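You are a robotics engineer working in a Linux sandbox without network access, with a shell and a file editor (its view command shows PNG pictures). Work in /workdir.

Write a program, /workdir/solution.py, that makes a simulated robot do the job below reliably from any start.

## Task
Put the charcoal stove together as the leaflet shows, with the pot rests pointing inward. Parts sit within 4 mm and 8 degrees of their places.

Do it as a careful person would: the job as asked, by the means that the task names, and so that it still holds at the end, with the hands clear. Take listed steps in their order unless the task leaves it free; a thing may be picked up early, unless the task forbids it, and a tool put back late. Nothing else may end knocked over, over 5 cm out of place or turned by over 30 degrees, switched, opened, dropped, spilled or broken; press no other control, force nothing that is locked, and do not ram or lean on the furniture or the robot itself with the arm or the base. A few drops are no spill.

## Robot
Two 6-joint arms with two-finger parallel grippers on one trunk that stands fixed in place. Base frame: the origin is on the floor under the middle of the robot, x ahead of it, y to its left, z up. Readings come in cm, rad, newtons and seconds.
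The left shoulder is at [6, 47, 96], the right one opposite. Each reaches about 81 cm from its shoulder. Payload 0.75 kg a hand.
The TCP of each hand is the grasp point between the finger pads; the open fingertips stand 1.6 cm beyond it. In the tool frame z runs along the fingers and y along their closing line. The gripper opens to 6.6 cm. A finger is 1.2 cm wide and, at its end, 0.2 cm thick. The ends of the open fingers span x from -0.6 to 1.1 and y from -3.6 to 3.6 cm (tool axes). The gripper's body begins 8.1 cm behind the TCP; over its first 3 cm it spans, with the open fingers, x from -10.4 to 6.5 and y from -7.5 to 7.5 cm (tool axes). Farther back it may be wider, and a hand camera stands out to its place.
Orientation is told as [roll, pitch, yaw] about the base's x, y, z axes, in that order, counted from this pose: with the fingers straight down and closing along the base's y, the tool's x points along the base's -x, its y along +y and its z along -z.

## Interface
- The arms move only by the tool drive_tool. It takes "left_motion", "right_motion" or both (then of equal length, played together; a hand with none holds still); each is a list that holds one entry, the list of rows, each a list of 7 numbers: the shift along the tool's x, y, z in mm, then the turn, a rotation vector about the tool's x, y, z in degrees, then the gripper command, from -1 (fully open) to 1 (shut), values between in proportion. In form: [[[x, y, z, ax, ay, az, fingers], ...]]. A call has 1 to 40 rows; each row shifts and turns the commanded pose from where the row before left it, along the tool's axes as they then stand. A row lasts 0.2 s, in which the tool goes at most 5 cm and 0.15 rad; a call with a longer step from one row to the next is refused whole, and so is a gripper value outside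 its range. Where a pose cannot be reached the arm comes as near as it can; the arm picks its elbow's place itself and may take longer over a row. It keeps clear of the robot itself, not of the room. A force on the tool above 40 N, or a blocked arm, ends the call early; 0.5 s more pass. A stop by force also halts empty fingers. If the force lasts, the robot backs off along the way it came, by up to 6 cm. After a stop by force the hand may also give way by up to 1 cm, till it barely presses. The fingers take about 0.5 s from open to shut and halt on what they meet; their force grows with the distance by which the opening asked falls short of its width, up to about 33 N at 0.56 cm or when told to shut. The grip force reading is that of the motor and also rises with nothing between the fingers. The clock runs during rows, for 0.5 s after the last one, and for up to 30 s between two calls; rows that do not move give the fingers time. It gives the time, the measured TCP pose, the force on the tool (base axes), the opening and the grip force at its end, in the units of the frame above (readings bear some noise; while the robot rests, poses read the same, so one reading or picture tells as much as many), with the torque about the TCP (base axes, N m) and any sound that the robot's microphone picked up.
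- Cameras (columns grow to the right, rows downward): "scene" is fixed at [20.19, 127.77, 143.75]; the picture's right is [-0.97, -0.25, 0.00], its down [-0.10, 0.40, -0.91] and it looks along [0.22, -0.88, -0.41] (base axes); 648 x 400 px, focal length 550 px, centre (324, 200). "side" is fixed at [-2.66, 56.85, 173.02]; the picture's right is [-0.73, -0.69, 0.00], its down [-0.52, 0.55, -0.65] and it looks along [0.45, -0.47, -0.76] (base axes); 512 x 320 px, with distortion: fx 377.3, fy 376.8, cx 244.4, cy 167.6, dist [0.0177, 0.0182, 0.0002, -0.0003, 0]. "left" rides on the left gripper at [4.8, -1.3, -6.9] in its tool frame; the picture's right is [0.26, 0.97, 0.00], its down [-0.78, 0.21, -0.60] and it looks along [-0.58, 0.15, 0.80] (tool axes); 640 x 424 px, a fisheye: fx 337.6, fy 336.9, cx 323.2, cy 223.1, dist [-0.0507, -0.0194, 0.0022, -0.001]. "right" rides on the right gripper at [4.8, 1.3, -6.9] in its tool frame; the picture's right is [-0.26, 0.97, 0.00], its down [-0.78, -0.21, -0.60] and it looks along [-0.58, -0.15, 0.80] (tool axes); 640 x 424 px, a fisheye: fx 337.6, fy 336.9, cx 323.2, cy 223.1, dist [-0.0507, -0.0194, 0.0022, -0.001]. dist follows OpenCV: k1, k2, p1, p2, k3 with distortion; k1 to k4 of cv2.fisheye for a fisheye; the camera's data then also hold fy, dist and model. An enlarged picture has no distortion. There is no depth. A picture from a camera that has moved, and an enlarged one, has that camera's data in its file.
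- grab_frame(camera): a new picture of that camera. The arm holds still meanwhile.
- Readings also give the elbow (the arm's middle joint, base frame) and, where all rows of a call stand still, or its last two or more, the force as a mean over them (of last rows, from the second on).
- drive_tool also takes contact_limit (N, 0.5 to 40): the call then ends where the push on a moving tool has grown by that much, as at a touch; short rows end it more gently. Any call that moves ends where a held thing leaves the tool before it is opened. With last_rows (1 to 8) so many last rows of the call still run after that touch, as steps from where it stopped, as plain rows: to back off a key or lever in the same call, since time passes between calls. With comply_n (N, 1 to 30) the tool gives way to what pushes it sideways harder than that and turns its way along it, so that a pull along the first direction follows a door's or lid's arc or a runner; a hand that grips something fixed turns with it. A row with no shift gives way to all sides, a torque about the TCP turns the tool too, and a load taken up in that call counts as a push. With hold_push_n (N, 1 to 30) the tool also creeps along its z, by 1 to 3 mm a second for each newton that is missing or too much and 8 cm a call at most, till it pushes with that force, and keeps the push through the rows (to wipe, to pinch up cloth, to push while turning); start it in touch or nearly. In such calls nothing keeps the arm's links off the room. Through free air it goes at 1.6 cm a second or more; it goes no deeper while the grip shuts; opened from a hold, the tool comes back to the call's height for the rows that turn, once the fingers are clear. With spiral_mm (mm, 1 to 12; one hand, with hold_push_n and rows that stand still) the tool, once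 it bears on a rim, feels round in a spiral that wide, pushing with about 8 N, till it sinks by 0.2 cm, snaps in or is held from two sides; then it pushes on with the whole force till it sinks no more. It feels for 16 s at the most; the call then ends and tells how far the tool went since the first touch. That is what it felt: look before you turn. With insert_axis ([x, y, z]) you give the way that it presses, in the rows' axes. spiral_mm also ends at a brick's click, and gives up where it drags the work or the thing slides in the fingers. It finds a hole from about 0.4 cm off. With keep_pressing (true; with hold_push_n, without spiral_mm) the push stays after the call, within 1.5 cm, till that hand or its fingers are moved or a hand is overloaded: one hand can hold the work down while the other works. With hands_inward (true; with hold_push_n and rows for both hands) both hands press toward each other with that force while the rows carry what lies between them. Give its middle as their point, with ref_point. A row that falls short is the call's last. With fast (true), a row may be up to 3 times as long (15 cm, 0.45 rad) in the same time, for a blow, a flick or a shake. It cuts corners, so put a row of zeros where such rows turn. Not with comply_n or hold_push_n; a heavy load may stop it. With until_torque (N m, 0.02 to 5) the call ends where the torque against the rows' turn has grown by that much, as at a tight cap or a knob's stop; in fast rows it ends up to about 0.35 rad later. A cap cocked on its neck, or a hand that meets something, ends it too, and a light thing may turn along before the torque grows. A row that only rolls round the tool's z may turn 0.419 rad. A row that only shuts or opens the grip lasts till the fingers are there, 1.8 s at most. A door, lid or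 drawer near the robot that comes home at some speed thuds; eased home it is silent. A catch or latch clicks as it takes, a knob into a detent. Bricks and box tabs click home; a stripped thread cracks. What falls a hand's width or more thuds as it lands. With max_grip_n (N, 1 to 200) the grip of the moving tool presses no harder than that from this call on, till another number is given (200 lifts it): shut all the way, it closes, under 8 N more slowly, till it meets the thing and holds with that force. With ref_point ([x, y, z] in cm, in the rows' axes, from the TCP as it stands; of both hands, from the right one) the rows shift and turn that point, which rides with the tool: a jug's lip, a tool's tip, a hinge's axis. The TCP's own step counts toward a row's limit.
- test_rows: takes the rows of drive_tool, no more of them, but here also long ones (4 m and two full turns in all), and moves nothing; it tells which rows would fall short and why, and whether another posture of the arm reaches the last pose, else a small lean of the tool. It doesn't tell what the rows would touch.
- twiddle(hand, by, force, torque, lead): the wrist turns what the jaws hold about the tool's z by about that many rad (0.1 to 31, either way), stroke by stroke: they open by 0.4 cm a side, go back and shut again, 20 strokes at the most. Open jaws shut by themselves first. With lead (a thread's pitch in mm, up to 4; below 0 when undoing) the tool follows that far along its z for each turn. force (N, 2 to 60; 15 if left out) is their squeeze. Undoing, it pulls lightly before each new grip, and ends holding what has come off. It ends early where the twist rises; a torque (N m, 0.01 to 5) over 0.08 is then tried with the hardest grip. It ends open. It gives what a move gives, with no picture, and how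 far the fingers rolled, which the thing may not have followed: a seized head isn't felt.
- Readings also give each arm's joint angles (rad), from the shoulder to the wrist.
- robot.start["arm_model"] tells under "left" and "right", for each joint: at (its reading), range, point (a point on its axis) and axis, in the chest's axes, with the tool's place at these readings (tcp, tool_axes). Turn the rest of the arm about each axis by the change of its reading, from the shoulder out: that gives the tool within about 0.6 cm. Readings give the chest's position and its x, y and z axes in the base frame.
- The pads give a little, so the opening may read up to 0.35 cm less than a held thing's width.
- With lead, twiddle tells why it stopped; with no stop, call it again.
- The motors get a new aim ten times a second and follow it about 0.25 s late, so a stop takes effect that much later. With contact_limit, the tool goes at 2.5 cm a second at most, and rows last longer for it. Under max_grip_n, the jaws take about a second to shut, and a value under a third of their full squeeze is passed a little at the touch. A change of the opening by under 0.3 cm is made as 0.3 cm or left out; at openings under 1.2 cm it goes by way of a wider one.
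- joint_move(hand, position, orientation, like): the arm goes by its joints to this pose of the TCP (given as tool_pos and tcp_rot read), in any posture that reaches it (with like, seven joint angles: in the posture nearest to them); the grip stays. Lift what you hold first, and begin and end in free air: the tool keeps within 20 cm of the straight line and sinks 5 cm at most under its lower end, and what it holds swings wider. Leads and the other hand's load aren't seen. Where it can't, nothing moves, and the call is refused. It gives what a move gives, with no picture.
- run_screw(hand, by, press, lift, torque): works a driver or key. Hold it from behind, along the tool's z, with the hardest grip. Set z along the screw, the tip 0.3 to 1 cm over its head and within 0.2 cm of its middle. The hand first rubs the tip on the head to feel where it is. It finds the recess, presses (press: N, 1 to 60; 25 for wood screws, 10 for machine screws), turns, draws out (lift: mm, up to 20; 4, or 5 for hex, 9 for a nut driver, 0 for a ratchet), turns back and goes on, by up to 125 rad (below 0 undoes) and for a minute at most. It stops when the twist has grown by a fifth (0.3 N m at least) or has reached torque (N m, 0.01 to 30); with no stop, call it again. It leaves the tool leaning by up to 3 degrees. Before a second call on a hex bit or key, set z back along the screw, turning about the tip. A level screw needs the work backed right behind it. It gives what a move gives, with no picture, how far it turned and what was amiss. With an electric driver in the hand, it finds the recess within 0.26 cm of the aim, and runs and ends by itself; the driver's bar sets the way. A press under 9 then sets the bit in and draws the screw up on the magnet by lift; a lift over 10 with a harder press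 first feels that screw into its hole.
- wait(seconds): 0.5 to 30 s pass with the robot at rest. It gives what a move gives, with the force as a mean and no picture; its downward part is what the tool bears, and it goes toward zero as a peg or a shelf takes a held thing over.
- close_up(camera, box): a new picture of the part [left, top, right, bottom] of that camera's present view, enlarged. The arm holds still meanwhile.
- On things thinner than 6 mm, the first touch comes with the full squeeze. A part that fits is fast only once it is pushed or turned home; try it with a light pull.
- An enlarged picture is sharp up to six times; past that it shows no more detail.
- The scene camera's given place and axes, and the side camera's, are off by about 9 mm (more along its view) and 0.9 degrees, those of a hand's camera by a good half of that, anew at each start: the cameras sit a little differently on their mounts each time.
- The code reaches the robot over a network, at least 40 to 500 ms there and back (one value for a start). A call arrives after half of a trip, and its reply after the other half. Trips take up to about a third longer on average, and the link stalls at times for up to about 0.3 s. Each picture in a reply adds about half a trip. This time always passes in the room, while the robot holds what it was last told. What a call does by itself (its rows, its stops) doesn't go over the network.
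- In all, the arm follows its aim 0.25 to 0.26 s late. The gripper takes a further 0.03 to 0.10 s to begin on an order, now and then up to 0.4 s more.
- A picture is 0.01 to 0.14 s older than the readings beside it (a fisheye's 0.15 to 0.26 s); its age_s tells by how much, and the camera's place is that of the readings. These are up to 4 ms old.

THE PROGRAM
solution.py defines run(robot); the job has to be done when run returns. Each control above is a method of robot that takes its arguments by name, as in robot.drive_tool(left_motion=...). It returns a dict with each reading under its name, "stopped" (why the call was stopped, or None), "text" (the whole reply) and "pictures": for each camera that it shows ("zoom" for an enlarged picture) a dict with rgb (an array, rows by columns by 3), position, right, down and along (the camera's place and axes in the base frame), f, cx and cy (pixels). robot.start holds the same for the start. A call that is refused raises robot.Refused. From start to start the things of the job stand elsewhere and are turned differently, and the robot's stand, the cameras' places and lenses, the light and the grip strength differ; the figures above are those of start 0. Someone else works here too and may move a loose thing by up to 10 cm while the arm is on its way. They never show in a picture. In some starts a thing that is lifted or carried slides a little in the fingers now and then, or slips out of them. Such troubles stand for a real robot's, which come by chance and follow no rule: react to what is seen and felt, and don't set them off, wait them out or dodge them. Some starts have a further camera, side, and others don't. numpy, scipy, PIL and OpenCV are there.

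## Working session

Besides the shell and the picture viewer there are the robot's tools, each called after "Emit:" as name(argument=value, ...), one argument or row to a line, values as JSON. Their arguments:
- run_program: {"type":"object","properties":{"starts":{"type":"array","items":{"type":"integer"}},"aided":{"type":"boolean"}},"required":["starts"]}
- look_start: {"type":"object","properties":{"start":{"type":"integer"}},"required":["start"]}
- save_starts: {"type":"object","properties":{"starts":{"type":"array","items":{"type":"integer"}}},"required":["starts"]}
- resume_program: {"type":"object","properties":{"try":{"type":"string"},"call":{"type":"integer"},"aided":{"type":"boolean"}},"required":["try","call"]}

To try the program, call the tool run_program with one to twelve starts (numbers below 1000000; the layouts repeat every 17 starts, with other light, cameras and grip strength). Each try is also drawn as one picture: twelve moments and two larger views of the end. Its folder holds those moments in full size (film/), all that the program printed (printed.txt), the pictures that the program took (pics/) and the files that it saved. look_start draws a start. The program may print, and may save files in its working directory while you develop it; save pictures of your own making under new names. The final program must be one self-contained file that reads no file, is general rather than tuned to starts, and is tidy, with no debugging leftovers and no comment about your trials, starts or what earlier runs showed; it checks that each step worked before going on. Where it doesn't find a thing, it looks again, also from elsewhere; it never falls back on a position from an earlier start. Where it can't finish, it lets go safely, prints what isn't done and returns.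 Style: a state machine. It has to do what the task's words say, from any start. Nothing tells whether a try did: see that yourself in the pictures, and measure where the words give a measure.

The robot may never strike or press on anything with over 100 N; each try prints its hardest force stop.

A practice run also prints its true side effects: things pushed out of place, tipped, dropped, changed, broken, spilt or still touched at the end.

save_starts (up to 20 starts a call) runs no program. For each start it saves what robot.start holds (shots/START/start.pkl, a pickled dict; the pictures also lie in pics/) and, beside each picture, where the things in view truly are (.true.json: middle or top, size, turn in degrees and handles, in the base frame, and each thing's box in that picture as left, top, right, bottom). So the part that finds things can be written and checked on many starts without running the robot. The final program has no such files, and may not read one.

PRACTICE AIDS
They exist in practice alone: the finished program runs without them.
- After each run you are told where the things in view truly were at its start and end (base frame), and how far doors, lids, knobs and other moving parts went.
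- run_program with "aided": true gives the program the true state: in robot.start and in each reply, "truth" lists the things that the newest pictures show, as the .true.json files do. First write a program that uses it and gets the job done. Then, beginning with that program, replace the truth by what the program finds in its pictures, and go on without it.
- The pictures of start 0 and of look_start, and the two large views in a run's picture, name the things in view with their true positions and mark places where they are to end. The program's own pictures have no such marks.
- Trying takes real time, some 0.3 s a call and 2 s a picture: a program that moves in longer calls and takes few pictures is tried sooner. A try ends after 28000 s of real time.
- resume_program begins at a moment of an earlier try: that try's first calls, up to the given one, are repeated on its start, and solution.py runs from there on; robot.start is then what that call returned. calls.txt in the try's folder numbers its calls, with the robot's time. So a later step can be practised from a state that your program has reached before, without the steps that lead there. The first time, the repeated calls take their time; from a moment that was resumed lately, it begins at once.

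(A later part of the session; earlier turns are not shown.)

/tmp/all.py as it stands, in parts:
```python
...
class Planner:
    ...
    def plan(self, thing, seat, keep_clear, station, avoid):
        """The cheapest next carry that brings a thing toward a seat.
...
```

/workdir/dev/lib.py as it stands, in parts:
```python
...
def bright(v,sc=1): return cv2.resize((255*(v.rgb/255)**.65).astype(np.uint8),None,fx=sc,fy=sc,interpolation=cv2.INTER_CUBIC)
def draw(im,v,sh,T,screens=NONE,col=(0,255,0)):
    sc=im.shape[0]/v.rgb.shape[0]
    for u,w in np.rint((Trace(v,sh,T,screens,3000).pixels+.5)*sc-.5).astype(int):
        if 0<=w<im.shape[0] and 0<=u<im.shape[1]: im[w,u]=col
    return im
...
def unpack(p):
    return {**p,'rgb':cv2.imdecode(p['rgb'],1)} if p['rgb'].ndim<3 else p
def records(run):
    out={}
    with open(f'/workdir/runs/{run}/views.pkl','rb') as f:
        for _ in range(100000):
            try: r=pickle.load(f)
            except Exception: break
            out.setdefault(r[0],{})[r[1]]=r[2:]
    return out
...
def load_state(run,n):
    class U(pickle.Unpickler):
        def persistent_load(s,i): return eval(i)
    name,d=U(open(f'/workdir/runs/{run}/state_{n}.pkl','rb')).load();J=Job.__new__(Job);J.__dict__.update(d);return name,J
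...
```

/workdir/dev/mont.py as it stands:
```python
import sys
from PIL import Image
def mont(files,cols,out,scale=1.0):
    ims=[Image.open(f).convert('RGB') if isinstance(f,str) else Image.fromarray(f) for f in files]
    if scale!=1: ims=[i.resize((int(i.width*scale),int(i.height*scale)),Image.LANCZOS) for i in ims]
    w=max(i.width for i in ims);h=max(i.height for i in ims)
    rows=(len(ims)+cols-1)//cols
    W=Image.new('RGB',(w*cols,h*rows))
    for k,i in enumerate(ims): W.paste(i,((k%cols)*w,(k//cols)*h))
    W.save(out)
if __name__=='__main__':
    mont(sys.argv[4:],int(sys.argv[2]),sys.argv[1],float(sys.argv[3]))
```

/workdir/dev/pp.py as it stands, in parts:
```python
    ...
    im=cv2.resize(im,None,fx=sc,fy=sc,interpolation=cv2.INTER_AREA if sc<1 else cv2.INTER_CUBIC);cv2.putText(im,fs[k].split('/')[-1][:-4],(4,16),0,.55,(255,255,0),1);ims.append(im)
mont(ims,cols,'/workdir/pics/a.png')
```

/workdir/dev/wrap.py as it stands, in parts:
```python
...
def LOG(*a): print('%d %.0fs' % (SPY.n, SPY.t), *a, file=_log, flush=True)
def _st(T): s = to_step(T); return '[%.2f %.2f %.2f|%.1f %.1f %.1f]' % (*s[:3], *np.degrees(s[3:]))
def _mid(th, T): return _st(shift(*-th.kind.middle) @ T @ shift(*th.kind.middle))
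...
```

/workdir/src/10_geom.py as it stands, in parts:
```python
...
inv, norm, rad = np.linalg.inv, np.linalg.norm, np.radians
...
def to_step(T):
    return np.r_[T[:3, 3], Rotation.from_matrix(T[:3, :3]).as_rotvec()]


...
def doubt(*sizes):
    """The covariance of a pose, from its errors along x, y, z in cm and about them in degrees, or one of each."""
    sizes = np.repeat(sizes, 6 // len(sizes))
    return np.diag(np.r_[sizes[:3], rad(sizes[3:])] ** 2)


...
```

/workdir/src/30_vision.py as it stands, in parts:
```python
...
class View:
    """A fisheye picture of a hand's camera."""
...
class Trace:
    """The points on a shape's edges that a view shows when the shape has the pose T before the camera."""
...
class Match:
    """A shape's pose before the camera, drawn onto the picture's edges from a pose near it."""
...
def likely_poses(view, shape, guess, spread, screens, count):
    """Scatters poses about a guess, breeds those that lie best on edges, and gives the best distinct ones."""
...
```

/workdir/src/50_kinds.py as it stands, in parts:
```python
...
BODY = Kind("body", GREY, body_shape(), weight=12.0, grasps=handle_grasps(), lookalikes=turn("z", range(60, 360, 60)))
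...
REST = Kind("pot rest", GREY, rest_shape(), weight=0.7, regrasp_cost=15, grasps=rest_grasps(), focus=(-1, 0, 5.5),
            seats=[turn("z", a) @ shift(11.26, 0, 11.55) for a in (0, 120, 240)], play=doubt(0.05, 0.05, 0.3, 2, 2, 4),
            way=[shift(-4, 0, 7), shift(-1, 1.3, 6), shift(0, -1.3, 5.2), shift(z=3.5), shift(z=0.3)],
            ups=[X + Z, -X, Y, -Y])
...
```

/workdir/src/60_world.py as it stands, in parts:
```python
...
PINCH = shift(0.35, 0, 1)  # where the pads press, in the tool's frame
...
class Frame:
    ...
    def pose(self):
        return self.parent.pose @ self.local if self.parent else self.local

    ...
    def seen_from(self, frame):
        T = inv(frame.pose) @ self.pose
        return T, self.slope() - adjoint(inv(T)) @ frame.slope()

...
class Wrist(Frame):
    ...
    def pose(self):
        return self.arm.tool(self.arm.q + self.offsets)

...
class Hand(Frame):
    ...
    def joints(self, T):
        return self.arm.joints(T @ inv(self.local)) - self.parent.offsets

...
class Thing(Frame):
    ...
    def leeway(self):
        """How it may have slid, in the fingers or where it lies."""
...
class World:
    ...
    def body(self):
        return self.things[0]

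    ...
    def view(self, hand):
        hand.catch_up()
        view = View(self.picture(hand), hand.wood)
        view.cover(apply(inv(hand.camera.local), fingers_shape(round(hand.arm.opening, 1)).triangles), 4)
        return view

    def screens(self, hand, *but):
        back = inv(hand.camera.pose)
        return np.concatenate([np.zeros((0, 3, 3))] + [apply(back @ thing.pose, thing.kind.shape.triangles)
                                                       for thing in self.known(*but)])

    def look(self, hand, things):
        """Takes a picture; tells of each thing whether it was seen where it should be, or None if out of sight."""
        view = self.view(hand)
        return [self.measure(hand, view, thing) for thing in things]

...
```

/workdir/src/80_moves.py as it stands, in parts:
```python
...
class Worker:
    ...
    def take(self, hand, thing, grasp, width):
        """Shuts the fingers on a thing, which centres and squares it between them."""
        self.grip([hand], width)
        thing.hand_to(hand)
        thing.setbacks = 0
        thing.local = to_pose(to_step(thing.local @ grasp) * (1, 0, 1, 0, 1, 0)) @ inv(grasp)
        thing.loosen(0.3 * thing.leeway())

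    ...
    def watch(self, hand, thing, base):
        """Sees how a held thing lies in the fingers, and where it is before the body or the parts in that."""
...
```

```bash
cd /workdir && cat src/30_vision.py; sed -n '/^REST/,/^$/p' src/50_kinds.py; ls runs/032_start47/*.pkl | tr '\n' ' '
```

```text
# ---------------------------------------------------------------- pictures

WOOD, GREY, RED = range(3)
DIRECTIONS = 8
CHANCE = 0.3  # the score of edges that are laid anywhere


def clearance(mask):
    """How far each pixel is from the mask."""
    return cv2.distanceTransform((~mask).astype(np.uint8), cv2.DIST_L2, 5).clip(0, 1000)


def layer_of(normals):
    """The layer of an edge map that holds edges with these normals."""
    return np.rint(np.arctan2(normals[..., 1], normals[..., 0]) * DIRECTIONS / np.pi).astype(int) % DIRECTIONS


def bell(offsets, widths):
    return np.exp(-0.5 * (offsets / widths[:, None]) ** 2)


class View:
    """A fisheye picture of a hand's camera."""

    def __init__(self, picture, wood=None):
        self.rgb = picture["rgb"]
        self.size = np.array(self.rgb.shape[1::-1])
        self.focal = np.array([picture["f"], picture["fy"]])
        self.centre = np.array([picture["cx"], picture["cy"]]) - 0.5
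        self.lens = np.r_[picture["dist"][::-1], 1]
        axes = np.c_[picture["right"], picture["down"], picture["along"]]
        self.pose = pose(Rotation.from_matrix(axes).as_matrix(), picture["position"])
        self.tone = cv2.GaussianBlur(self.rgb.astype(np.float32) + 20, (0, 0), 0.7)
        rows, columns = np.indices(self.rgb.shape[:2])
        self.covered = np.hypot(columns - self.centre[0], rows - self.centre[1]) > 0.94 * self.focal[0]
        self.covered[:3] = self.covered[-3:] = self.covered[:, :3] = self.covered[:, -3:] = True
        smooth = cv2.GaussianBlur(np.log(self.rgb.astype(np.float32) + 6), (0, 0), 1.2)
        self.chroma = smooth[..., ::2] - smooth[..., 1:2]
        self.wood = wood

    def commonest_chroma(self, points):
        pixels = self.project(points)
        sample = self.read(self.chroma, pixels[~self.read(self.covered, pixels)])
        alike = norm(sample[:, None] - sample, axis=2) < 0.06
        warm = sample @ (1, -1) >= np.percentile(sample @ (1, -1), 55)
        return np.median(sample[alike[np.argmax(alike.sum(1) * warm)]], axis=0)

    def colours(self):
        red, blue = (self.chroma - self.wood).transpose(2, 0, 1)
        return np.select([red > 0.19, blue - red > 0.24], [RED, GREY], WOOD)

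    def colour_gaps(self):
        return [clearance(self.colours == colour) for colour in (WOOD, GREY, RED)]

    def dark_wood(self):
        wood, light = (self.colours == WOOD) & ~self.covered, self.tone.mean(2)
        total, area = (ndimage.uniform_filter(image * wood, 81) for image in (light, 1.0))
        return wood & (light * area < 0.75 * total)

    def edge_maps(self):
        """How near an edge of each direction is, at half size: a coarse map and a fine one."""
        tone = cv2.GaussianBlur(np.log(self.tone), (0, 0), 0.9)
        gx, gy = cv2.Sobel(tone, -1, 1, 0) / 8, cv2.Sobel(tone, -1, 0, 1) / 8
        power, angle = cv2.cartToPolar(dot(gx, gx) - dot(gy, gy), 2 * dot(gx, gy))
        strength = power / (power + 0.05 ** 2)
        layers = []
        for k in range(DIRECTIONS):
            off = abs((angle * (DIRECTIONS / 2 / np.pi) - k + DIRECTIONS / 2) % DIRECTIONS - DIRECTIONS / 2)
            layers.append(cv2.resize(strength * np.clip(1.5 - off, 0, 1), None, fx=0.5, fy=0.5,
                                     interpolation=cv2.INTER_AREA))
        coarse = np.array([cv2.GaussianBlur(cv2.dilate(a, np.ones((5, 5))), (0, 0), 2) for a in layers])
        fine = np.array([cv2.GaussianBlur(a, (0, 0), 1) for a in layers])
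        return coarse - coarse.mean(0) / 2, fine - fine.mean(0) / 2

    def project(self, points):
        radius = np.maximum(np.hypot(points[..., :1], points[..., 1:2]), 1e-9)
        angle = np.minimum(np.arctan2(radius, points[..., 2:]), 1.4)
        return points[..., :2] * (angle * np.polyval(self.lens, angle ** 2) / radius) * self.focal + self.centre

    def rays(self, pixels):
        flat = (pixels - self.centre) / self.focal
        angles = np.linspace(0, 1.4, 200)
        angle = np.interp(norm(flat, axis=-1, keepdims=True), angles * np.polyval(self.lens, angles ** 2), angles)
        return np.concatenate([unit(flat) * np.sin(angle), np.cos(angle)], axis=-1)

    def read(self, image, pixels):
        spot = np.clip(np.rint(pixels).astype(int), 0, self.size - 1)
        return image[spot[..., 1], spot[..., 0]]

    def shadow(self, triangles, margin):
        """The pixels that these triangles cover."""
        triangles = triangles[(np.linalg.det(triangles) < 0) & (unit(triangles)[..., 2].max(1, initial=0) > 0.3)]
        steps = np.linspace(0, 1, 8, endpoint=False)[:, None]
        loops = triangles[:, :, None] * (1 - steps) + np.roll(triangles, -1, 1)[:, :, None] * steps
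        mask = np.zeros(self.covered.shape, np.uint8)
        for loop in np.rint(self.project(loops.reshape(-1, 24, 3))).astype(np.int32):
            cv2.fillPoly(mask, [loop], 1)
        return cv2.dilate(mask, np.ones((2 * margin + 1,) * 2, np.uint8)) > 0

    def cover(self, triangles, margin):
        self.covered |= self.shadow(triangles, margin)

    def shows(self, points, screens):
        seen = ~self.read(self.covered, self.project(points))
        seen[seen] = ~hidden(points[seen], screens)
        return seen

    def flow(self, T, points):
        """The pixels of a thing's points, and how they move with a small step of the thing."""
        seen = apply(T, points)
        pixels = self.project(seen)
        slope = np.stack([(self.project(seen + 1e-4 * T[:3, i]) - pixels) / 1e-4 for i in range(3)], axis=-1)
        return pixels, np.concatenate([slope, np.cross(points[:, None], slope)], axis=-1)


class Trace:
    """The points on a shape's edges that a view shows when the shape has the pose T before the camera."""

    def __init__(self, view, shape, T, screens, count):
        eye = inv(T)[:3, 3]
        a, b, n1, n2 = shape.edges.transpose(1, 0, 2)
        facing = dot(n1, eye - a) > 0
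        outline = facing != (dot(n2, eye - a) > 0)
        length = norm(view.project(apply(T, a)) - view.project(apply(T, b)), axis=1)
        ends = np.cumsum(length * (outline | shape.sharp & facing))
        self.spacing = max(3.0, ends[-1] / count)
        marks = np.arange(self.spacing / 2, ends[-1], self.spacing)
        i = np.searchsorted(ends, marks)
        share = (ends[i] - marks) / length[i]
        seen = view.shows(apply(T, b[i] + (a - b)[i] * share[:, None]), np.r_[apply(T, shape.triangles), screens])
        i = i[seen]
        self.view, self.points = view, shape.on_edges(i, share[seen], outline[i], eye)
        self.length = len(i) * self.spacing
        self.pixels, self.flow = view.flow(T, self.points)
        self.normals = unit(dot(self.flow[..., :3], (b - a)[i, None]))[:, ::-1] * (1, -1)
        self.layers = layer_of(self.normals)
        self.across = dot(self.flow.transpose(0, 2, 1), self.normals[:, None])
        self.weights = np.where(outline[i], 1.0, 0.5)
        self.vagueness = (0.012 + 0.4 * shape.rounding[i] * ~outline[i]) * norm(self.across[:, :3], axis=1)

    def support(self, steps, edge_map):
        """How well the points lie on edges after each of these steps."""
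        moved = (steps.astype(np.float32) @ self.flow.reshape(-1, 6).T.astype(np.float32)).reshape(len(steps), -1, 2)
        spot = ((moved + self.pixels.astype(np.float32) + 0.5) / 2).astype(np.int32)
        found = edge_map[self.layers, spot[..., 1].clip(0, edge_map.shape[1] - 1),
                         spot[..., 0].clip(0, edge_map.shape[2] - 1)]
        return found @ self.weights / self.weights.sum()

    def crossings(self, reach):
        """The offsets and strengths of the picture's edges across each point."""
        offsets = np.arange(-reach - 1, reach + 1.01, 0.5)
        lines = self.pixels[:, None] + self.normals[:, None] * offsets[:, None]
        tangents = self.normals[:, None, ::-1] * (-1, 1)
        profile = np.mean([cv2.remap(self.view.tone, (lines + k * tangents).astype(np.float32), None,
                                     cv2.INTER_CUBIC, borderMode=cv2.BORDER_REPLICATE) for k in range(-2, 3)], 0)
        change = profile[:, 2:] - profile[:, :-2]
        slope, contrast = norm(change, axis=2), norm(change / np.maximum(profile[:, 1:-1], 20), axis=2)[:, 1:-1]
        before, here, after = slope[:, :-2], slope[:, 1:-1], slope[:, 2:]
        exact = offsets[2:-2] + np.clip((before - after) / np.minimum(before - 2 * here + after, -1e-9), -1, 1) / 4
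        strength = (here > before) * (here >= after) * (contrast > 0.02) * contrast ** 2 / (contrast ** 2 + 0.045 ** 2)
        best = np.argsort(-strength, axis=1)[:, :5]
        return np.take_along_axis(exact, best, 1), np.take_along_axis(strength, best, 1)


class Match:
    """A shape's pose before the camera, drawn onto the picture's edges from a pose near it."""

    def __init__(self, view, shape, start, guess, spread, screens, reaches=(7, 4, 3)):
        self.pose, self.score, self.length, self.surprise = start, 0.0, 0.0, 0.0
        belief = inv(spread)
        for reach in reaches:
            trace = Trace(view, shape, self.pose, screens, 900 if reach == reaches[-1] else 400)
            if len(trace.points) < 8:
                return
            offsets, strengths = trace.crossings(reach)
            J, step, back = trace.across, np.zeros(6), to_step(inv(self.pose) @ guess)
            for width in np.hypot(np.geomspace(reach / 2, max(reach / 5, 0.75), 6)[:, None], trace.vagueness):
                pull = strengths * bell(offsets - (J @ step)[:, None], width)
                total = pull.sum(1)
                weight = min(1.0, trace.spacing / 20) / (total + 0.25) / width ** 2
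                information = J.T @ (J * (weight * total)[:, None])
                gradient = J.T @ (weight * (pull * offsets).sum(1))
                step = np.linalg.solve(information + belief, gradient + belief @ back)
            self.pose = self.pose @ to_pose(step)
        agreement = (strengths * bell(offsets - (J @ step)[:, None], np.hypot(1.25, trace.vagueness))).max(1)
        self.score = agreement @ trace.weights / trace.weights.sum()
        self.length, self.middle = trace.length, trace.points.mean(0)
        self.information, self.gradient = information, gradient - information @ step
        self.surprise = (step - back) @ belief @ (step - back)

    @property
    def worth(self):
        return self.score - 0.003 * self.surprise

    def worth_beside(self, other):
        """The worth, with the edges that show in another match and not in this one counted as met by chance."""
        return min(self.worth, CHANCE + (self.worth - CHANCE) * (self.length + 1) / (0.95 * other.length + 1))


def likely_poses(view, shape, guess, spread, screens, count):
    """Scatters poses about a guess, breeds those that lie best on edges, and gives the best distinct ones."""
    trace = Trace(view, shape, guess, screens, 300)
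    if len(trace.points) < 8:
        return []
    random = np.random.default_rng(0)
    metric = trace.across.T @ trace.across / len(trace.points)
    doubt = np.sqrt(np.trace(metric @ spread))
    if doubt < 1.5:
        return []
    belief = inv(2 * spread)
    coarse, fine = view.edge_maps
    steps = random.normal(size=(int(np.clip(15 * doubt ** 2, 300, 5000)), 6)) @ np.linalg.cholesky(2 * spread).T
    for edge_map, scatter in ((coarse, 3.0), (coarse, 1.5), (fine, 0.7), (fine, None)):
        worth = trace.support(steps, edge_map) - 0.004 * dot(steps @ belief, steps)
        ranked, parents = steps[np.argsort(-worth)[:400]], []
        while len(ranked) and len(parents) < (16 if scatter else count):
            parents.append(ranked[0])
            apart = ranked - ranked[0]
            ranked = ranked[dot(apart @ metric, apart) > 9]
        steps = np.array(parents)
        if scatter:
            noise = random.normal(size=(len(steps), 40, 6)) @ np.linalg.cholesky(inv(belief + metric / scatter ** 2)).T
            steps = np.r_[steps, (steps[:, None] + noise).reshape(-1, 6)]
    return [guess @ to_pose(step) for step in steps]


def best_match(view, shape, guess, spread, screens, count=3):
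    matches = [Match(view, shape, start, guess, spread, screens)
               for start in [guess] + likely_poses(view, shape, guess, spread, screens, count)]
    return max(matches, key=lambda match: match.worth_beside(matches[0]))
REST = Kind("pot rest", GREY, rest_shape(), weight=0.7, regrasp_cost=15, grasps=rest_grasps(), focus=(-1, 0, 5.5),
            seats=[turn("z", a) @ shift(11.26, 0, 11.55) for a in (0, 120, 240)], play=doubt(0.05, 0.05, 0.3, 2, 2, 4),
            way=[shift(-4, 0, 7), shift(-1, 1.3, 6), shift(0, -1.3, 5.2), shift(z=3.5), shift(z=0.3)],
            ups=[X + Z, -X, Y, -Y])
SHUTTER_STAND = Kind("shutter's stand", WOOD, shutter_stand_shape())
REST_STAND = Kind("pot rests' stand", WOOD, rest_stand_shape())

runs/032_start47/moves.pkl runs/032_start47/state_0.pkl runs/032_start47/state_100.pkl runs/032_start47/state_128.pkl runs/032_start47/state_131.pkl runs/032_start47/state_169.pkl runs/032_start47/state_180.pkl runs/032_start47/state_194.pkl runs/032_start47/state_197.pkl runs/032_start47/state_209.pkl runs/032_start47/state_237.pkl runs/032_start47/state_240.pkl runs/032_start47/state_250.pkl runs/032_start47/state_286.pkl runs/032_start47/state_291.pkl runs/032_start47/state_301.pkl runs/032_start47/state_32.pkl runs/032_start47/state_320.pkl runs/032_start47/state_327.pkl runs/032_start47/state_340.pkl runs/032_start47/state_364.pkl runs/032_start47/state_367.pkl runs/032_start47/state_377.pkl runs/032_start47/state_412.pkl runs/032_start47/state_417.pkl runs/032_start47/state_42.pkl runs/032_start47/state_432.pkl runs/032_start47/state_452.pkl runs/032_start47/state_459.pkl runs/032_start47/state_465.pkl runs/032_start47/state_64.pkl runs/032_start47/state_67.pkl runs/032_start47/state_87.pkl runs/032_start47/state_90.pkl runs/032_start47/views.pkl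 
```

```bash
cd /workdir && cat > dev/r_pivot.py <<'EOF'
"""replays a final run's pictures of a held rest on a dev run's state"""
from lib import *
name,J=load_state('032_start47',377);W=J.world;hand=J.plan.hand;th=J.plan.thing;print(name,th.kind.name)
fs=sorted(glob.glob('/workdir/runs/031_start47/pics/*_right.png'),key=lambda f:int(f.split('/')[-1].split('_')[0]))
fs=[f for f in fs if 420<=int(f.split('/')[-1].split('_')[0])<=int(sys.argv[1])]
class R:
    def grab_frame(s,camera): return {'pictures':{camera:s.p}}
W.robot=R();ims=[];mount=None
def st(T): s = to_step(T); return '[%.2f %.2f %.2f|%.1f %.1f %.1f]' % (*s[:3], *np.degrees(s[3:]))
rec=records('032_start47');r=rec[377]['pic'][0];mount=inv(hand.arm.read_pose)@View(unpack(r)).pose
for f in fs:
    n=int(f.split('/')[-1].split('_')[0])
    p=json.load(open(f[:-4]+'.json'));p['rgb']=cv2.imread(f)[...,::-1].copy();W.robot.p=p
    T=View(p).pose@inv(mount);q=hand.arm.joints(T);hand.arm.travel+=norm(q-hand.arm.q);hand.arm.q=q;hand.arm.read_pose=T
    J.watch(hand,th,W.body if n>420 else W.bench)
    v=W.view(hand);G=th.seen_from(hand.camera)[0];m=Match(v,th.kind.shape,G,G,doubt(.01,.1),W.screens(hand,th))
    seat=min(REST.seats,key=lambda S:norm((W.body.pose@S-th.pose)[:3,3]))
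    print(n,'grip',st(inv(PINCH)@th.local@J.plan.grasp@PINCH),'score %.2f'%m.score,'tip',st(inv(W.body.pose@seat)@th.pose))
    if str(n) in sys.argv[2:]:
        im=draw(bright(v,3),v,th.kind.shape,G,W.screens(hand,th));im=draw(im,v,BODY.shape,W.body.seen_from(hand.camera)[0],W.screens(hand,W.body),(255,0,255))
        im=im[70*3:320*3,230*3:370*3].copy();cv2.putText(im,str(n),(4,16),0,.55,(255,255,0),1);ims.append(im)
mont(ims,3,'/workdir/pics/a.png')
EOF
dev/py r_pivot.py 480 430 436 440 444 452 469
```

```text
put pot rest
420 grip [0.07 -0.02 -0.10|-1.1 2.3 -0.3] score 0.62 tip [16.63 18.19 -6.18|3.2 -2.4 85.1]
423 grip [0.08 -0.03 -0.11|-1.1 2.7 -0.4] score 0.62 tip [-4.25 0.17 7.15|0.8 0.7 0.5]
426 grip [0.09 -0.04 -0.11|-1.1 2.7 -0.4] score 0.68 tip [-1.13 1.34 6.08|0.3 0.4 -0.6]
428 grip [0.10 -0.04 -0.11|-1.1 2.8 -0.5] score 0.59 tip [-0.05 -1.47 5.22|0.0 0.4 -0.1]
430 grip [0.11 -0.04 -0.11|-1.1 2.7 -0.6] score 0.57 tip [0.02 -0.17 3.92|-0.2 -0.2 -0.4]
432 grip [0.11 -0.04 -0.11|-1.1 2.7 -0.8] score 0.58 tip [-0.02 -0.12 3.68|0.0 -0.0 0.0]
434 grip [0.11 -0.04 -0.10|-1.1 2.7 -0.8] score 0.59 tip [0.09 -0.00 2.57|0.1 -0.3 0.0]
436 grip [0.11 -0.04 -0.09|-1.1 2.8 -0.9] score 0.55 tip [0.03 0.01 1.52|-0.1 -0.2 0.0]
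438 grip [0.04 -0.07 -0.04|-1.1 -9.6 -1.5] score 0.77 tip [-0.44 -0.12 1.53|-0.8 -0.6 0.3]
440 grip [0.04 -0.08 -0.03|-1.3 -9.7 -1.4] score 0.78 tip [-0.42 -0.16 1.55|-1.0 -0.6 0.0]
442 grip [0.06 -0.08 -0.05|-1.8 -9.7 -1.3] score 0.78 tip [-0.35 -0.30 1.53|-1.9 -1.0 -0.3]
444 grip [0.06 -0.08 -0.05|-3.0 -10.0 -1.4] score 0.77 tip [0.10 -0.26 3.80|-2.0 -0.6 -0.2]
446 grip [0.06 -0.08 -0.05|-3.4 -9.9 -1.5] score 0.65 tip [0.35 -0.60 3.70|-3.0 -0.6 -0.3]
448 grip [0.06 -0.08 -0.03|-3.3 -9.8 -1.4] score 0.68 tip [0.42 -0.44 3.55|-2.6 -1.0 -0.5]
450 grip [0.06 -0.08 -0.03|-3.4 -9.7 -1.4] score 0.76 tip [0.29 -0.35 3.51|-2.4 -0.7 -0.5]
452 grip [0.05 -0.09 -0.02|-3.3 -9.8 -1.4] score 0.73 tip [0.30 -0.40 3.44|-2.5 -0.7 -0.6]
454 grip [0.05 -0.09 -0.02|-3.4 -9.7 -1.5] score 0.72 tip [0.28 -0.52 2.89|-3.0 -1.7 -1.0]
456 grip [0.05 -0.09 -0.02|-3.5 -9.6 -1.5] score 0.76 tip [0.28 -0.55 2.89|-3.5 -1.7 -1.0]
458 grip [0.05 -0.09 -0.01|-3.5 -9.5 -1.5] score 0.72 tip [0.19 -0.27 3.99|-2.6 -1.1 -0.3]
460 grip [0.05 -0.09 -0.02|-3.4 -9.7 -1.5] score 0.72 tip [0.12 -0.26 3.34|-2.6 -0.9 -0.8]
463 grip [0.05 -0.09 -0.02|-3.4 -9.6 -1.5] score 0.77 tip [0.25 -0.32 2.89|-2.8 -1.4 -0.6]
465 grip [0.05 -0.09 -0.02|-3.4 -9.6 -1.5] score 0.77 tip [0.26 -0.32 2.89|-3.2 -1.6 -0.5]
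467 grip [0.05 -0.09 -0.02|-3.5 -9.9 -1.5] score 0.78 tip [0.32 -0.25 4.06|-3.0 -0.8 -0.5]
469 grip [0.05 -0.09 -0.01|-3.5 -9.9 -1.5] score 0.69 tip [0.29 -0.11 3.57|-2.8 -0.8 -0.4]
471 grip [0.04 -0.10 -0.01|-3.5 -10.2 -1.5] score 0.76 tip [0.35 -0.26 2.91|-3.0 -1.0 -0.7]
473 grip [0.04 -0.10 -0.02|-3.5 -10.3 -1.4] score 0.75 tip [0.31 -0.37 2.89|-3.3 -0.9 -0.9]
475 grip [0.04 -0.10 -0.01|-3.5 -10.3 -1.4] score 0.62 tip [0.03 -0.55 4.08|-2.7 -0.3 -0.9]
477 grip [0.04 -0.10 -0.01|-3.7 -10.3 -1.4] score 0.60 tip [-0.01 -0.55 3.36|-3.0 -0.3 -0.8]
479 grip [0.04 -0.10 -0.01|-3.8 -10.4 -1.4] score 0.69 tip [0.07 -0.54 2.86|-3.3 -0.8 -0.8]
```

View /workdir/pics/a.png

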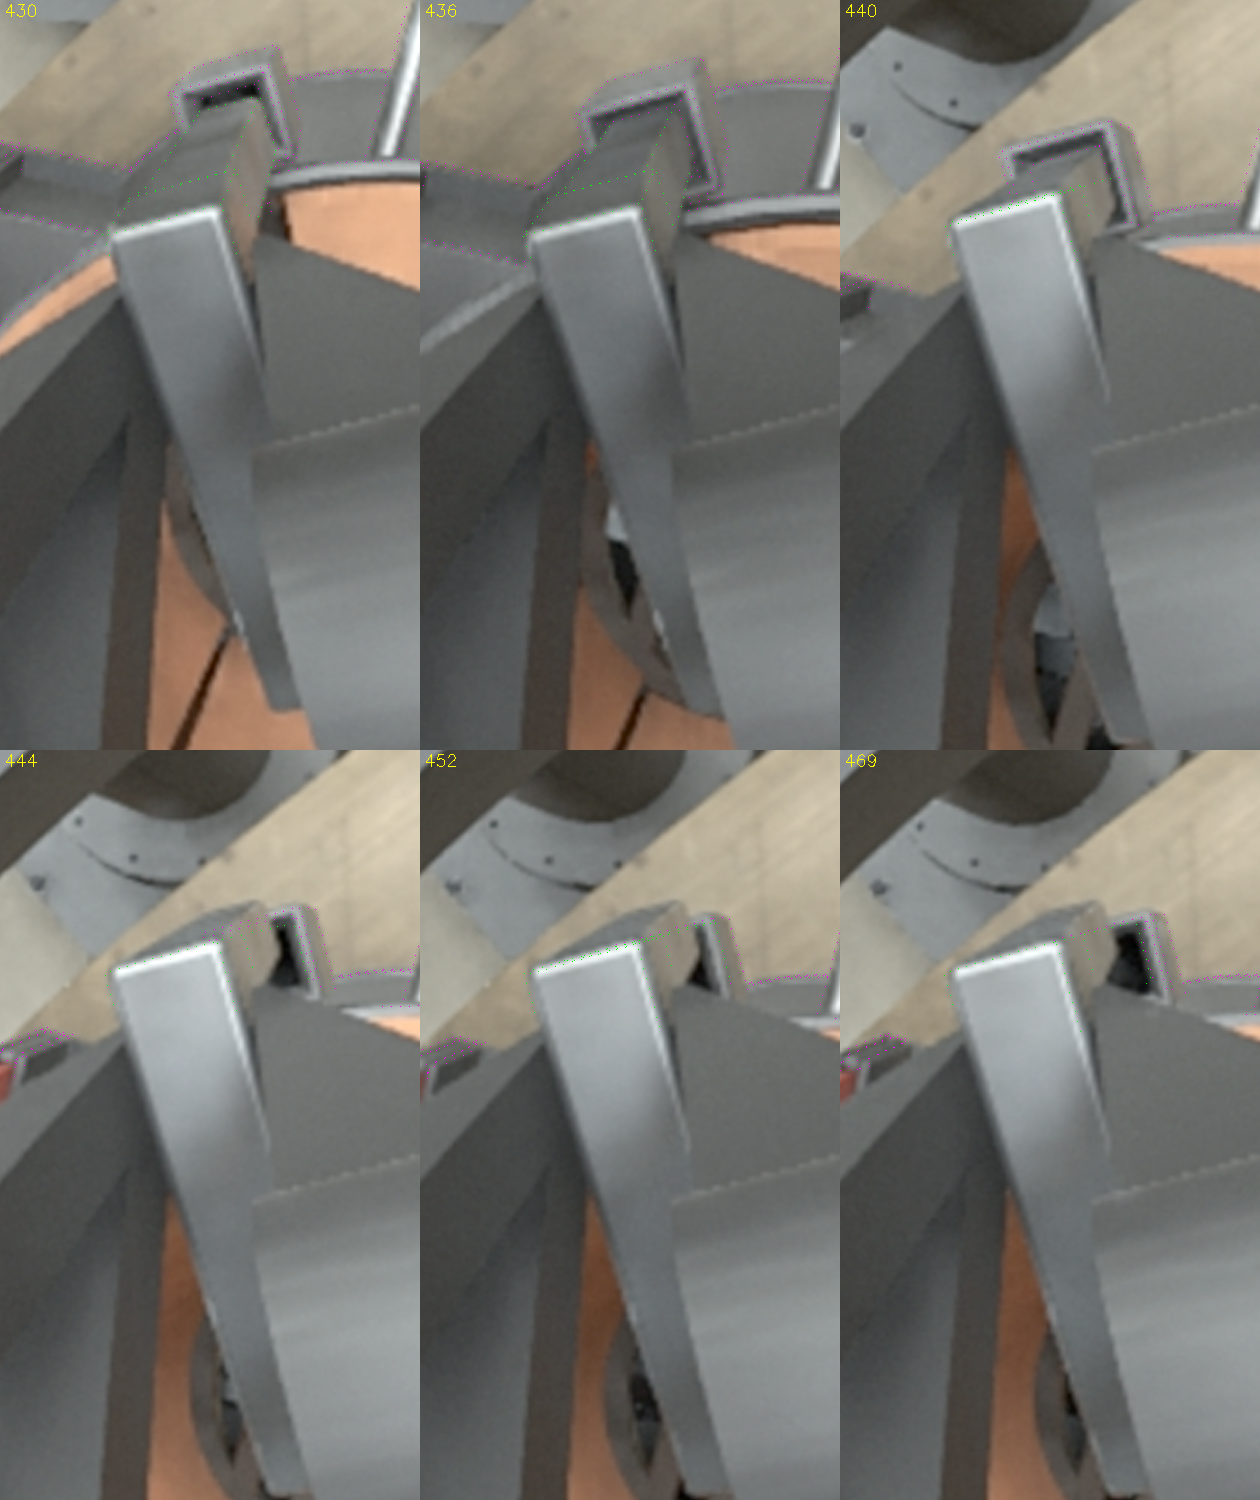

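```bash
cd /workdir && cat > dev/r_pivot.py <<'EOF'
"""replays a final run's pictures of a held rest on a dev run's state"""
from lib import *
import lib
name,J=load_state('032_start47',377);plan=J.plan;k=J.world.things.index(plan.thing);held_open=plan.hand.arm.opening
name,J=load_state('032_start47',367);W=J.world;hand=W.hands[0];th=W.things[k]
fs=sorted(glob.glob('/workdir/runs/031_start47/pics/*_right.png'),key=lambda f:int(f.split('/')[-1].split('_')[0]))
fs=[f for f in fs if 408<=int(f.split('/')[-1].split('_')[0])<=int(sys.argv[1])]
class R:
    def grab_frame(s,camera): return {'pictures':{camera:s.p}}
W.robot=R();ims=[]
def st(T): s = to_step(T); return '[%.2f %.2f %.2f|%.1f %.1f %.1f]' % (*s[:3], *np.degrees(s[3:]))
rec=records('032_start47');mount=inv(hand.arm.read_pose)@View(unpack(rec[367]['pic'][0])).pose
pre=[rec[n]['before'][1] for n in range(368,375) if n in rec][0]
ms=[];old=lib.best_match
def bm(*a):
    m=old(*a)
    if a[1] is REST.shape: ms.append('%.2f/%d/%.0f'%(m.worth,m.length,m.surprise))
    return m
lib.best_match=bm
for f in fs:
    n=int(f.split('/')[-1].split('_')[0]);ms.clear()
    p=json.load(open(f[:-4]+'.json'));p['rgb']=cv2.imread(f)[...,::-1].copy();W.robot.p=p
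    if n==420:
        J.grip=lambda *a:None;hand.arm.opening=held_open;J.take(hand,th,plan.grasp,plan.width)
    T=View(p).pose@inv(mount);q=hand.arm.joints(T);hand.arm.travel+=norm(q-hand.arm.q);hand.arm.q=q;hand.arm.read_pose=T
    if n==408: print(W.look(hand,[W.body]));hand.arm.opening=pre;continue
    if n<420: W.look(hand,[th])
    else: J.watch(hand,th,W.body if n>420 else W.bench)
    v=W.view(hand);G=th.seen_from(hand.camera)[0]
    seat=min(REST.seats,key=lambda S:norm((W.body.pose@S-th.pose)[:3,3]))
    print(n,'grip',st(inv(PINCH)@inv(hand.pose)@th.pose@plan.grasp@PINCH),*ms,'tip',st(inv(W.body.pose@seat)@th.pose))
    if str(n) in sys.argv[2:]:
        im=draw(bright(v,3),v,th.kind.shape,G,W.screens(hand,th));im=draw(im,v,BODY.shape,W.body.seen_from(hand.camera)[0],W.screens(hand,W.body),(255,0,255))
        im=im[70*3:320*3,230*3:370*3].copy();cv2.putText(im,str(n),(4,16),0,.55,(255,255,0),1);ims.append(im)
if ims: mont(ims,3,'/workdir/pics/a.png')
EOF
dev/py r_pivot.py 460
```

```text
[True]
411 grip [0.17 0.01 4.83|0.9 0.5 0.4] 0.84/525/2 tip [16.97 18.07 -10.09|3.4 -0.6 84.4]
413 grip [-0.20 0.13 2.50|0.1 0.4 0.5] 0.82/612/2 tip [16.99 18.07 -10.07|3.4 -0.9 84.4]
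415 grip [-0.22 0.05 -0.05|-0.3 0.4 -0.0] 0.79/723/3 tip [16.99 18.07 -10.07|3.3 -0.9 84.4]
417 grip [0.00 0.05 -0.04|-0.2 0.6 -0.4] 0.81/732/1 tip [16.98 18.05 -10.08|3.1 -0.6 84.5]
420 grip [0.09 -0.01 -0.06|-1.0 2.8 -0.4] 0.70/312/1 tip [17.03 18.08 -6.21|3.5 -2.7 84.8]
423 grip [0.10 -0.02 -0.09|-1.1 2.8 -0.5] 0.65/306/0 0.68/294/2 tip [-4.25 0.24 7.15|0.6 0.7 0.4]
426 grip [0.10 -0.03 -0.09|-1.1 2.8 -0.6] 0.68/309/0 tip [-1.10 1.38 6.09|0.1 0.4 -0.6]
428 grip [0.11 -0.03 -0.09|-1.1 2.8 -0.7] 0.60/309/0 0.63/318/8 tip [-0.03 -1.43 5.23|-0.2 0.4 -0.0]
430 grip [0.11 -0.02 -0.09|-1.0 2.7 -0.8] 0.59/312/0 0.66/291/2 tip [0.03 -0.15 3.90|-0.4 -0.1 -0.2]
432 grip [0.11 -0.02 -0.08|-1.0 2.6 -1.0] 0.59/309/0 0.69/318/2 tip [-0.02 -0.08 3.66|-0.1 0.1 0.2]
434 grip [0.11 -0.02 -0.07|-1.0 2.7 -1.1] 0.60/264/0 0.68/282/2 tip [0.10 0.02 2.54|-0.0 -0.2 0.2]
436 grip [0.11 -0.02 -0.06|-1.0 2.8 -1.2] 0.58/246/0 0.63/237/2 tip [0.03 0.02 1.49|-0.2 -0.1 0.2]
438 grip [0.06 -0.03 -0.09|-1.6 -9.6 -1.6] 0.41/294/0 0.74/213/2 tip [-0.44 -0.17 1.62|-1.5 -0.5 0.1]
440 grip [0.08 -0.03 -0.13|-1.8 -9.7 -1.4] 0.77/204/0 tip [-0.42 -0.23 1.70|-1.7 -0.5 -0.3]
442 grip [0.10 -0.02 -0.16|-1.9 -9.7 -1.2] 0.76/201/0 tip [-0.35 -0.34 1.66|-2.3 -0.9 -0.5]
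444 grip [0.11 -0.02 -0.17|-2.6 -9.8 -1.2] 0.72/264/1 tip [0.13 -0.24 3.94|-1.8 -0.7 -0.4]
446 grip [0.11 -0.02 -0.18|-3.0 -9.7 -1.3] 0.68/267/1 tip [0.38 -0.58 3.85|-2.7 -0.8 -0.4]
448 grip [0.12 -0.02 -0.20|-2.8 -9.6 -1.2] 0.69/267/1 tip [0.44 -0.42 3.73|-2.2 -1.1 -0.6]
450 grip [0.12 -0.02 -0.21|-2.9 -9.7 -1.2] 0.74/270/0 tip [0.30 -0.34 3.70|-2.1 -0.6 -0.6]
452 grip [0.13 -0.02 -0.22|-2.8 -9.7 -1.2] 0.74/267/0 tip [0.30 -0.40 3.65|-2.2 -0.6 -0.7]
454 grip [0.13 -0.01 -0.23|-2.9 -9.6 -1.3] 0.67/270/1 tip [0.28 -0.51 3.12|-2.6 -1.7 -1.1]
456 grip [0.13 -0.01 -0.24|-3.0 -9.5 -1.3] 0.67/270/0 tip [0.28 -0.54 3.13|-3.1 -1.7 -1.1]
458 grip [0.13 -0.01 -0.24|-2.9 -9.6 -1.3] 0.71/273/0 tip [0.17 -0.25 4.25|-2.3 -1.0 -0.4]
460 grip [0.13 -0.01 -0.25|-2.9 -9.6 -1.3] 0.74/270/0 tip [0.11 -0.25 3.61|-2.2 -0.9 -0.9]
```

```bash
cd /workdir && sed -n '/^def rest_shape/,/^$/p' src/20_shapes.py; sed -n '/^def rest_grasps/,/^$/p' src/50_kinds.py; cat >> dev/r_pivot.py <<'EOF'
# alternatives at the last picture
G,slope=th.seen_from(hand.camera);S=W.screens(hand,th);sp=slope@W.belief.covariance@slope.T+th.leeway();ims=[]
for start in [G]+likely_poses(v,REST.shape,G,sp,S,5):
    m=Match(v,REST.shape,start,G,sp,S);print('%.2f/%d/%.0f'%(m.worth,m.length,m.surprise),st(inv(PINCH)@hand.camera.local@m.pose@plan.grasp@PINCH))
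    im=bright(v,3)
    for u,w in np.rint((Trace(v,REST.shape,m.pose,S,3000).pixels+.5)*3-.5).astype(int): cv2.circle(im,(int(u),int(w)),1,(0,255,0),-1)
    ims.append(im[70*3:320*3,230*3:370*3])
mont(ims[:3],3,'/workdir/pics/a.png')
EOF
dev/py r_pivot.py 436 | tail -6; dev/py r_pivot.py 432 | tail -6
```

```text
def rest_shape():
    """The origin is the peg's tip; the arm points along -x."""
    return union(box(0.49, 0.49, (0, 5.04), 0.09), box((-5.6, 0.49), 0.6, (5.04, 6.4), 0.1))

def rest_grasps():
    """The camera sees the socket only from outside the peg."""
    def blindness(camera):
        return 6.0 * (camera[0] < 0) + 100 * max(camera[2] - 0.3, 0) ** 2

0.59/249/0 [0.09 -0.03 -0.01|-1.2 3.2 -1.9]
0.67/201/1 [-0.06 -0.04 -0.25|-1.2 -7.2 -1.6]
0.68/198/2 [-0.05 -0.05 -0.25|-1.3 -7.1 -1.3]
0.67/195/2 [-0.09 -0.08 -0.18|-0.5 -6.0 -1.8]
0.58/201/1 [-0.12 -0.07 -0.24|-0.4 -2.1 -1.8]
0.62/225/2 [-0.14 -0.07 -0.43|-0.7 7.3 -1.9]
0.59/312/0 [0.09 -0.02 -0.03|-0.9 2.7 -2.1]
0.66/315/2 [-0.14 -0.04 -0.51|-1.5 9.7 -1.5]
0.67/294/2 [-0.17 -0.09 -0.33|-1.6 6.2 -1.8]
0.68/345/6 [-0.05 -0.13 -0.73|-4.2 9.5 -1.7]
0.66/297/2 [-0.18 -0.09 -0.30|-1.6 6.3 -1.9]
0.68/297/2 [-0.18 -0.09 -0.32|-1.7 6.2 -2.1]
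```

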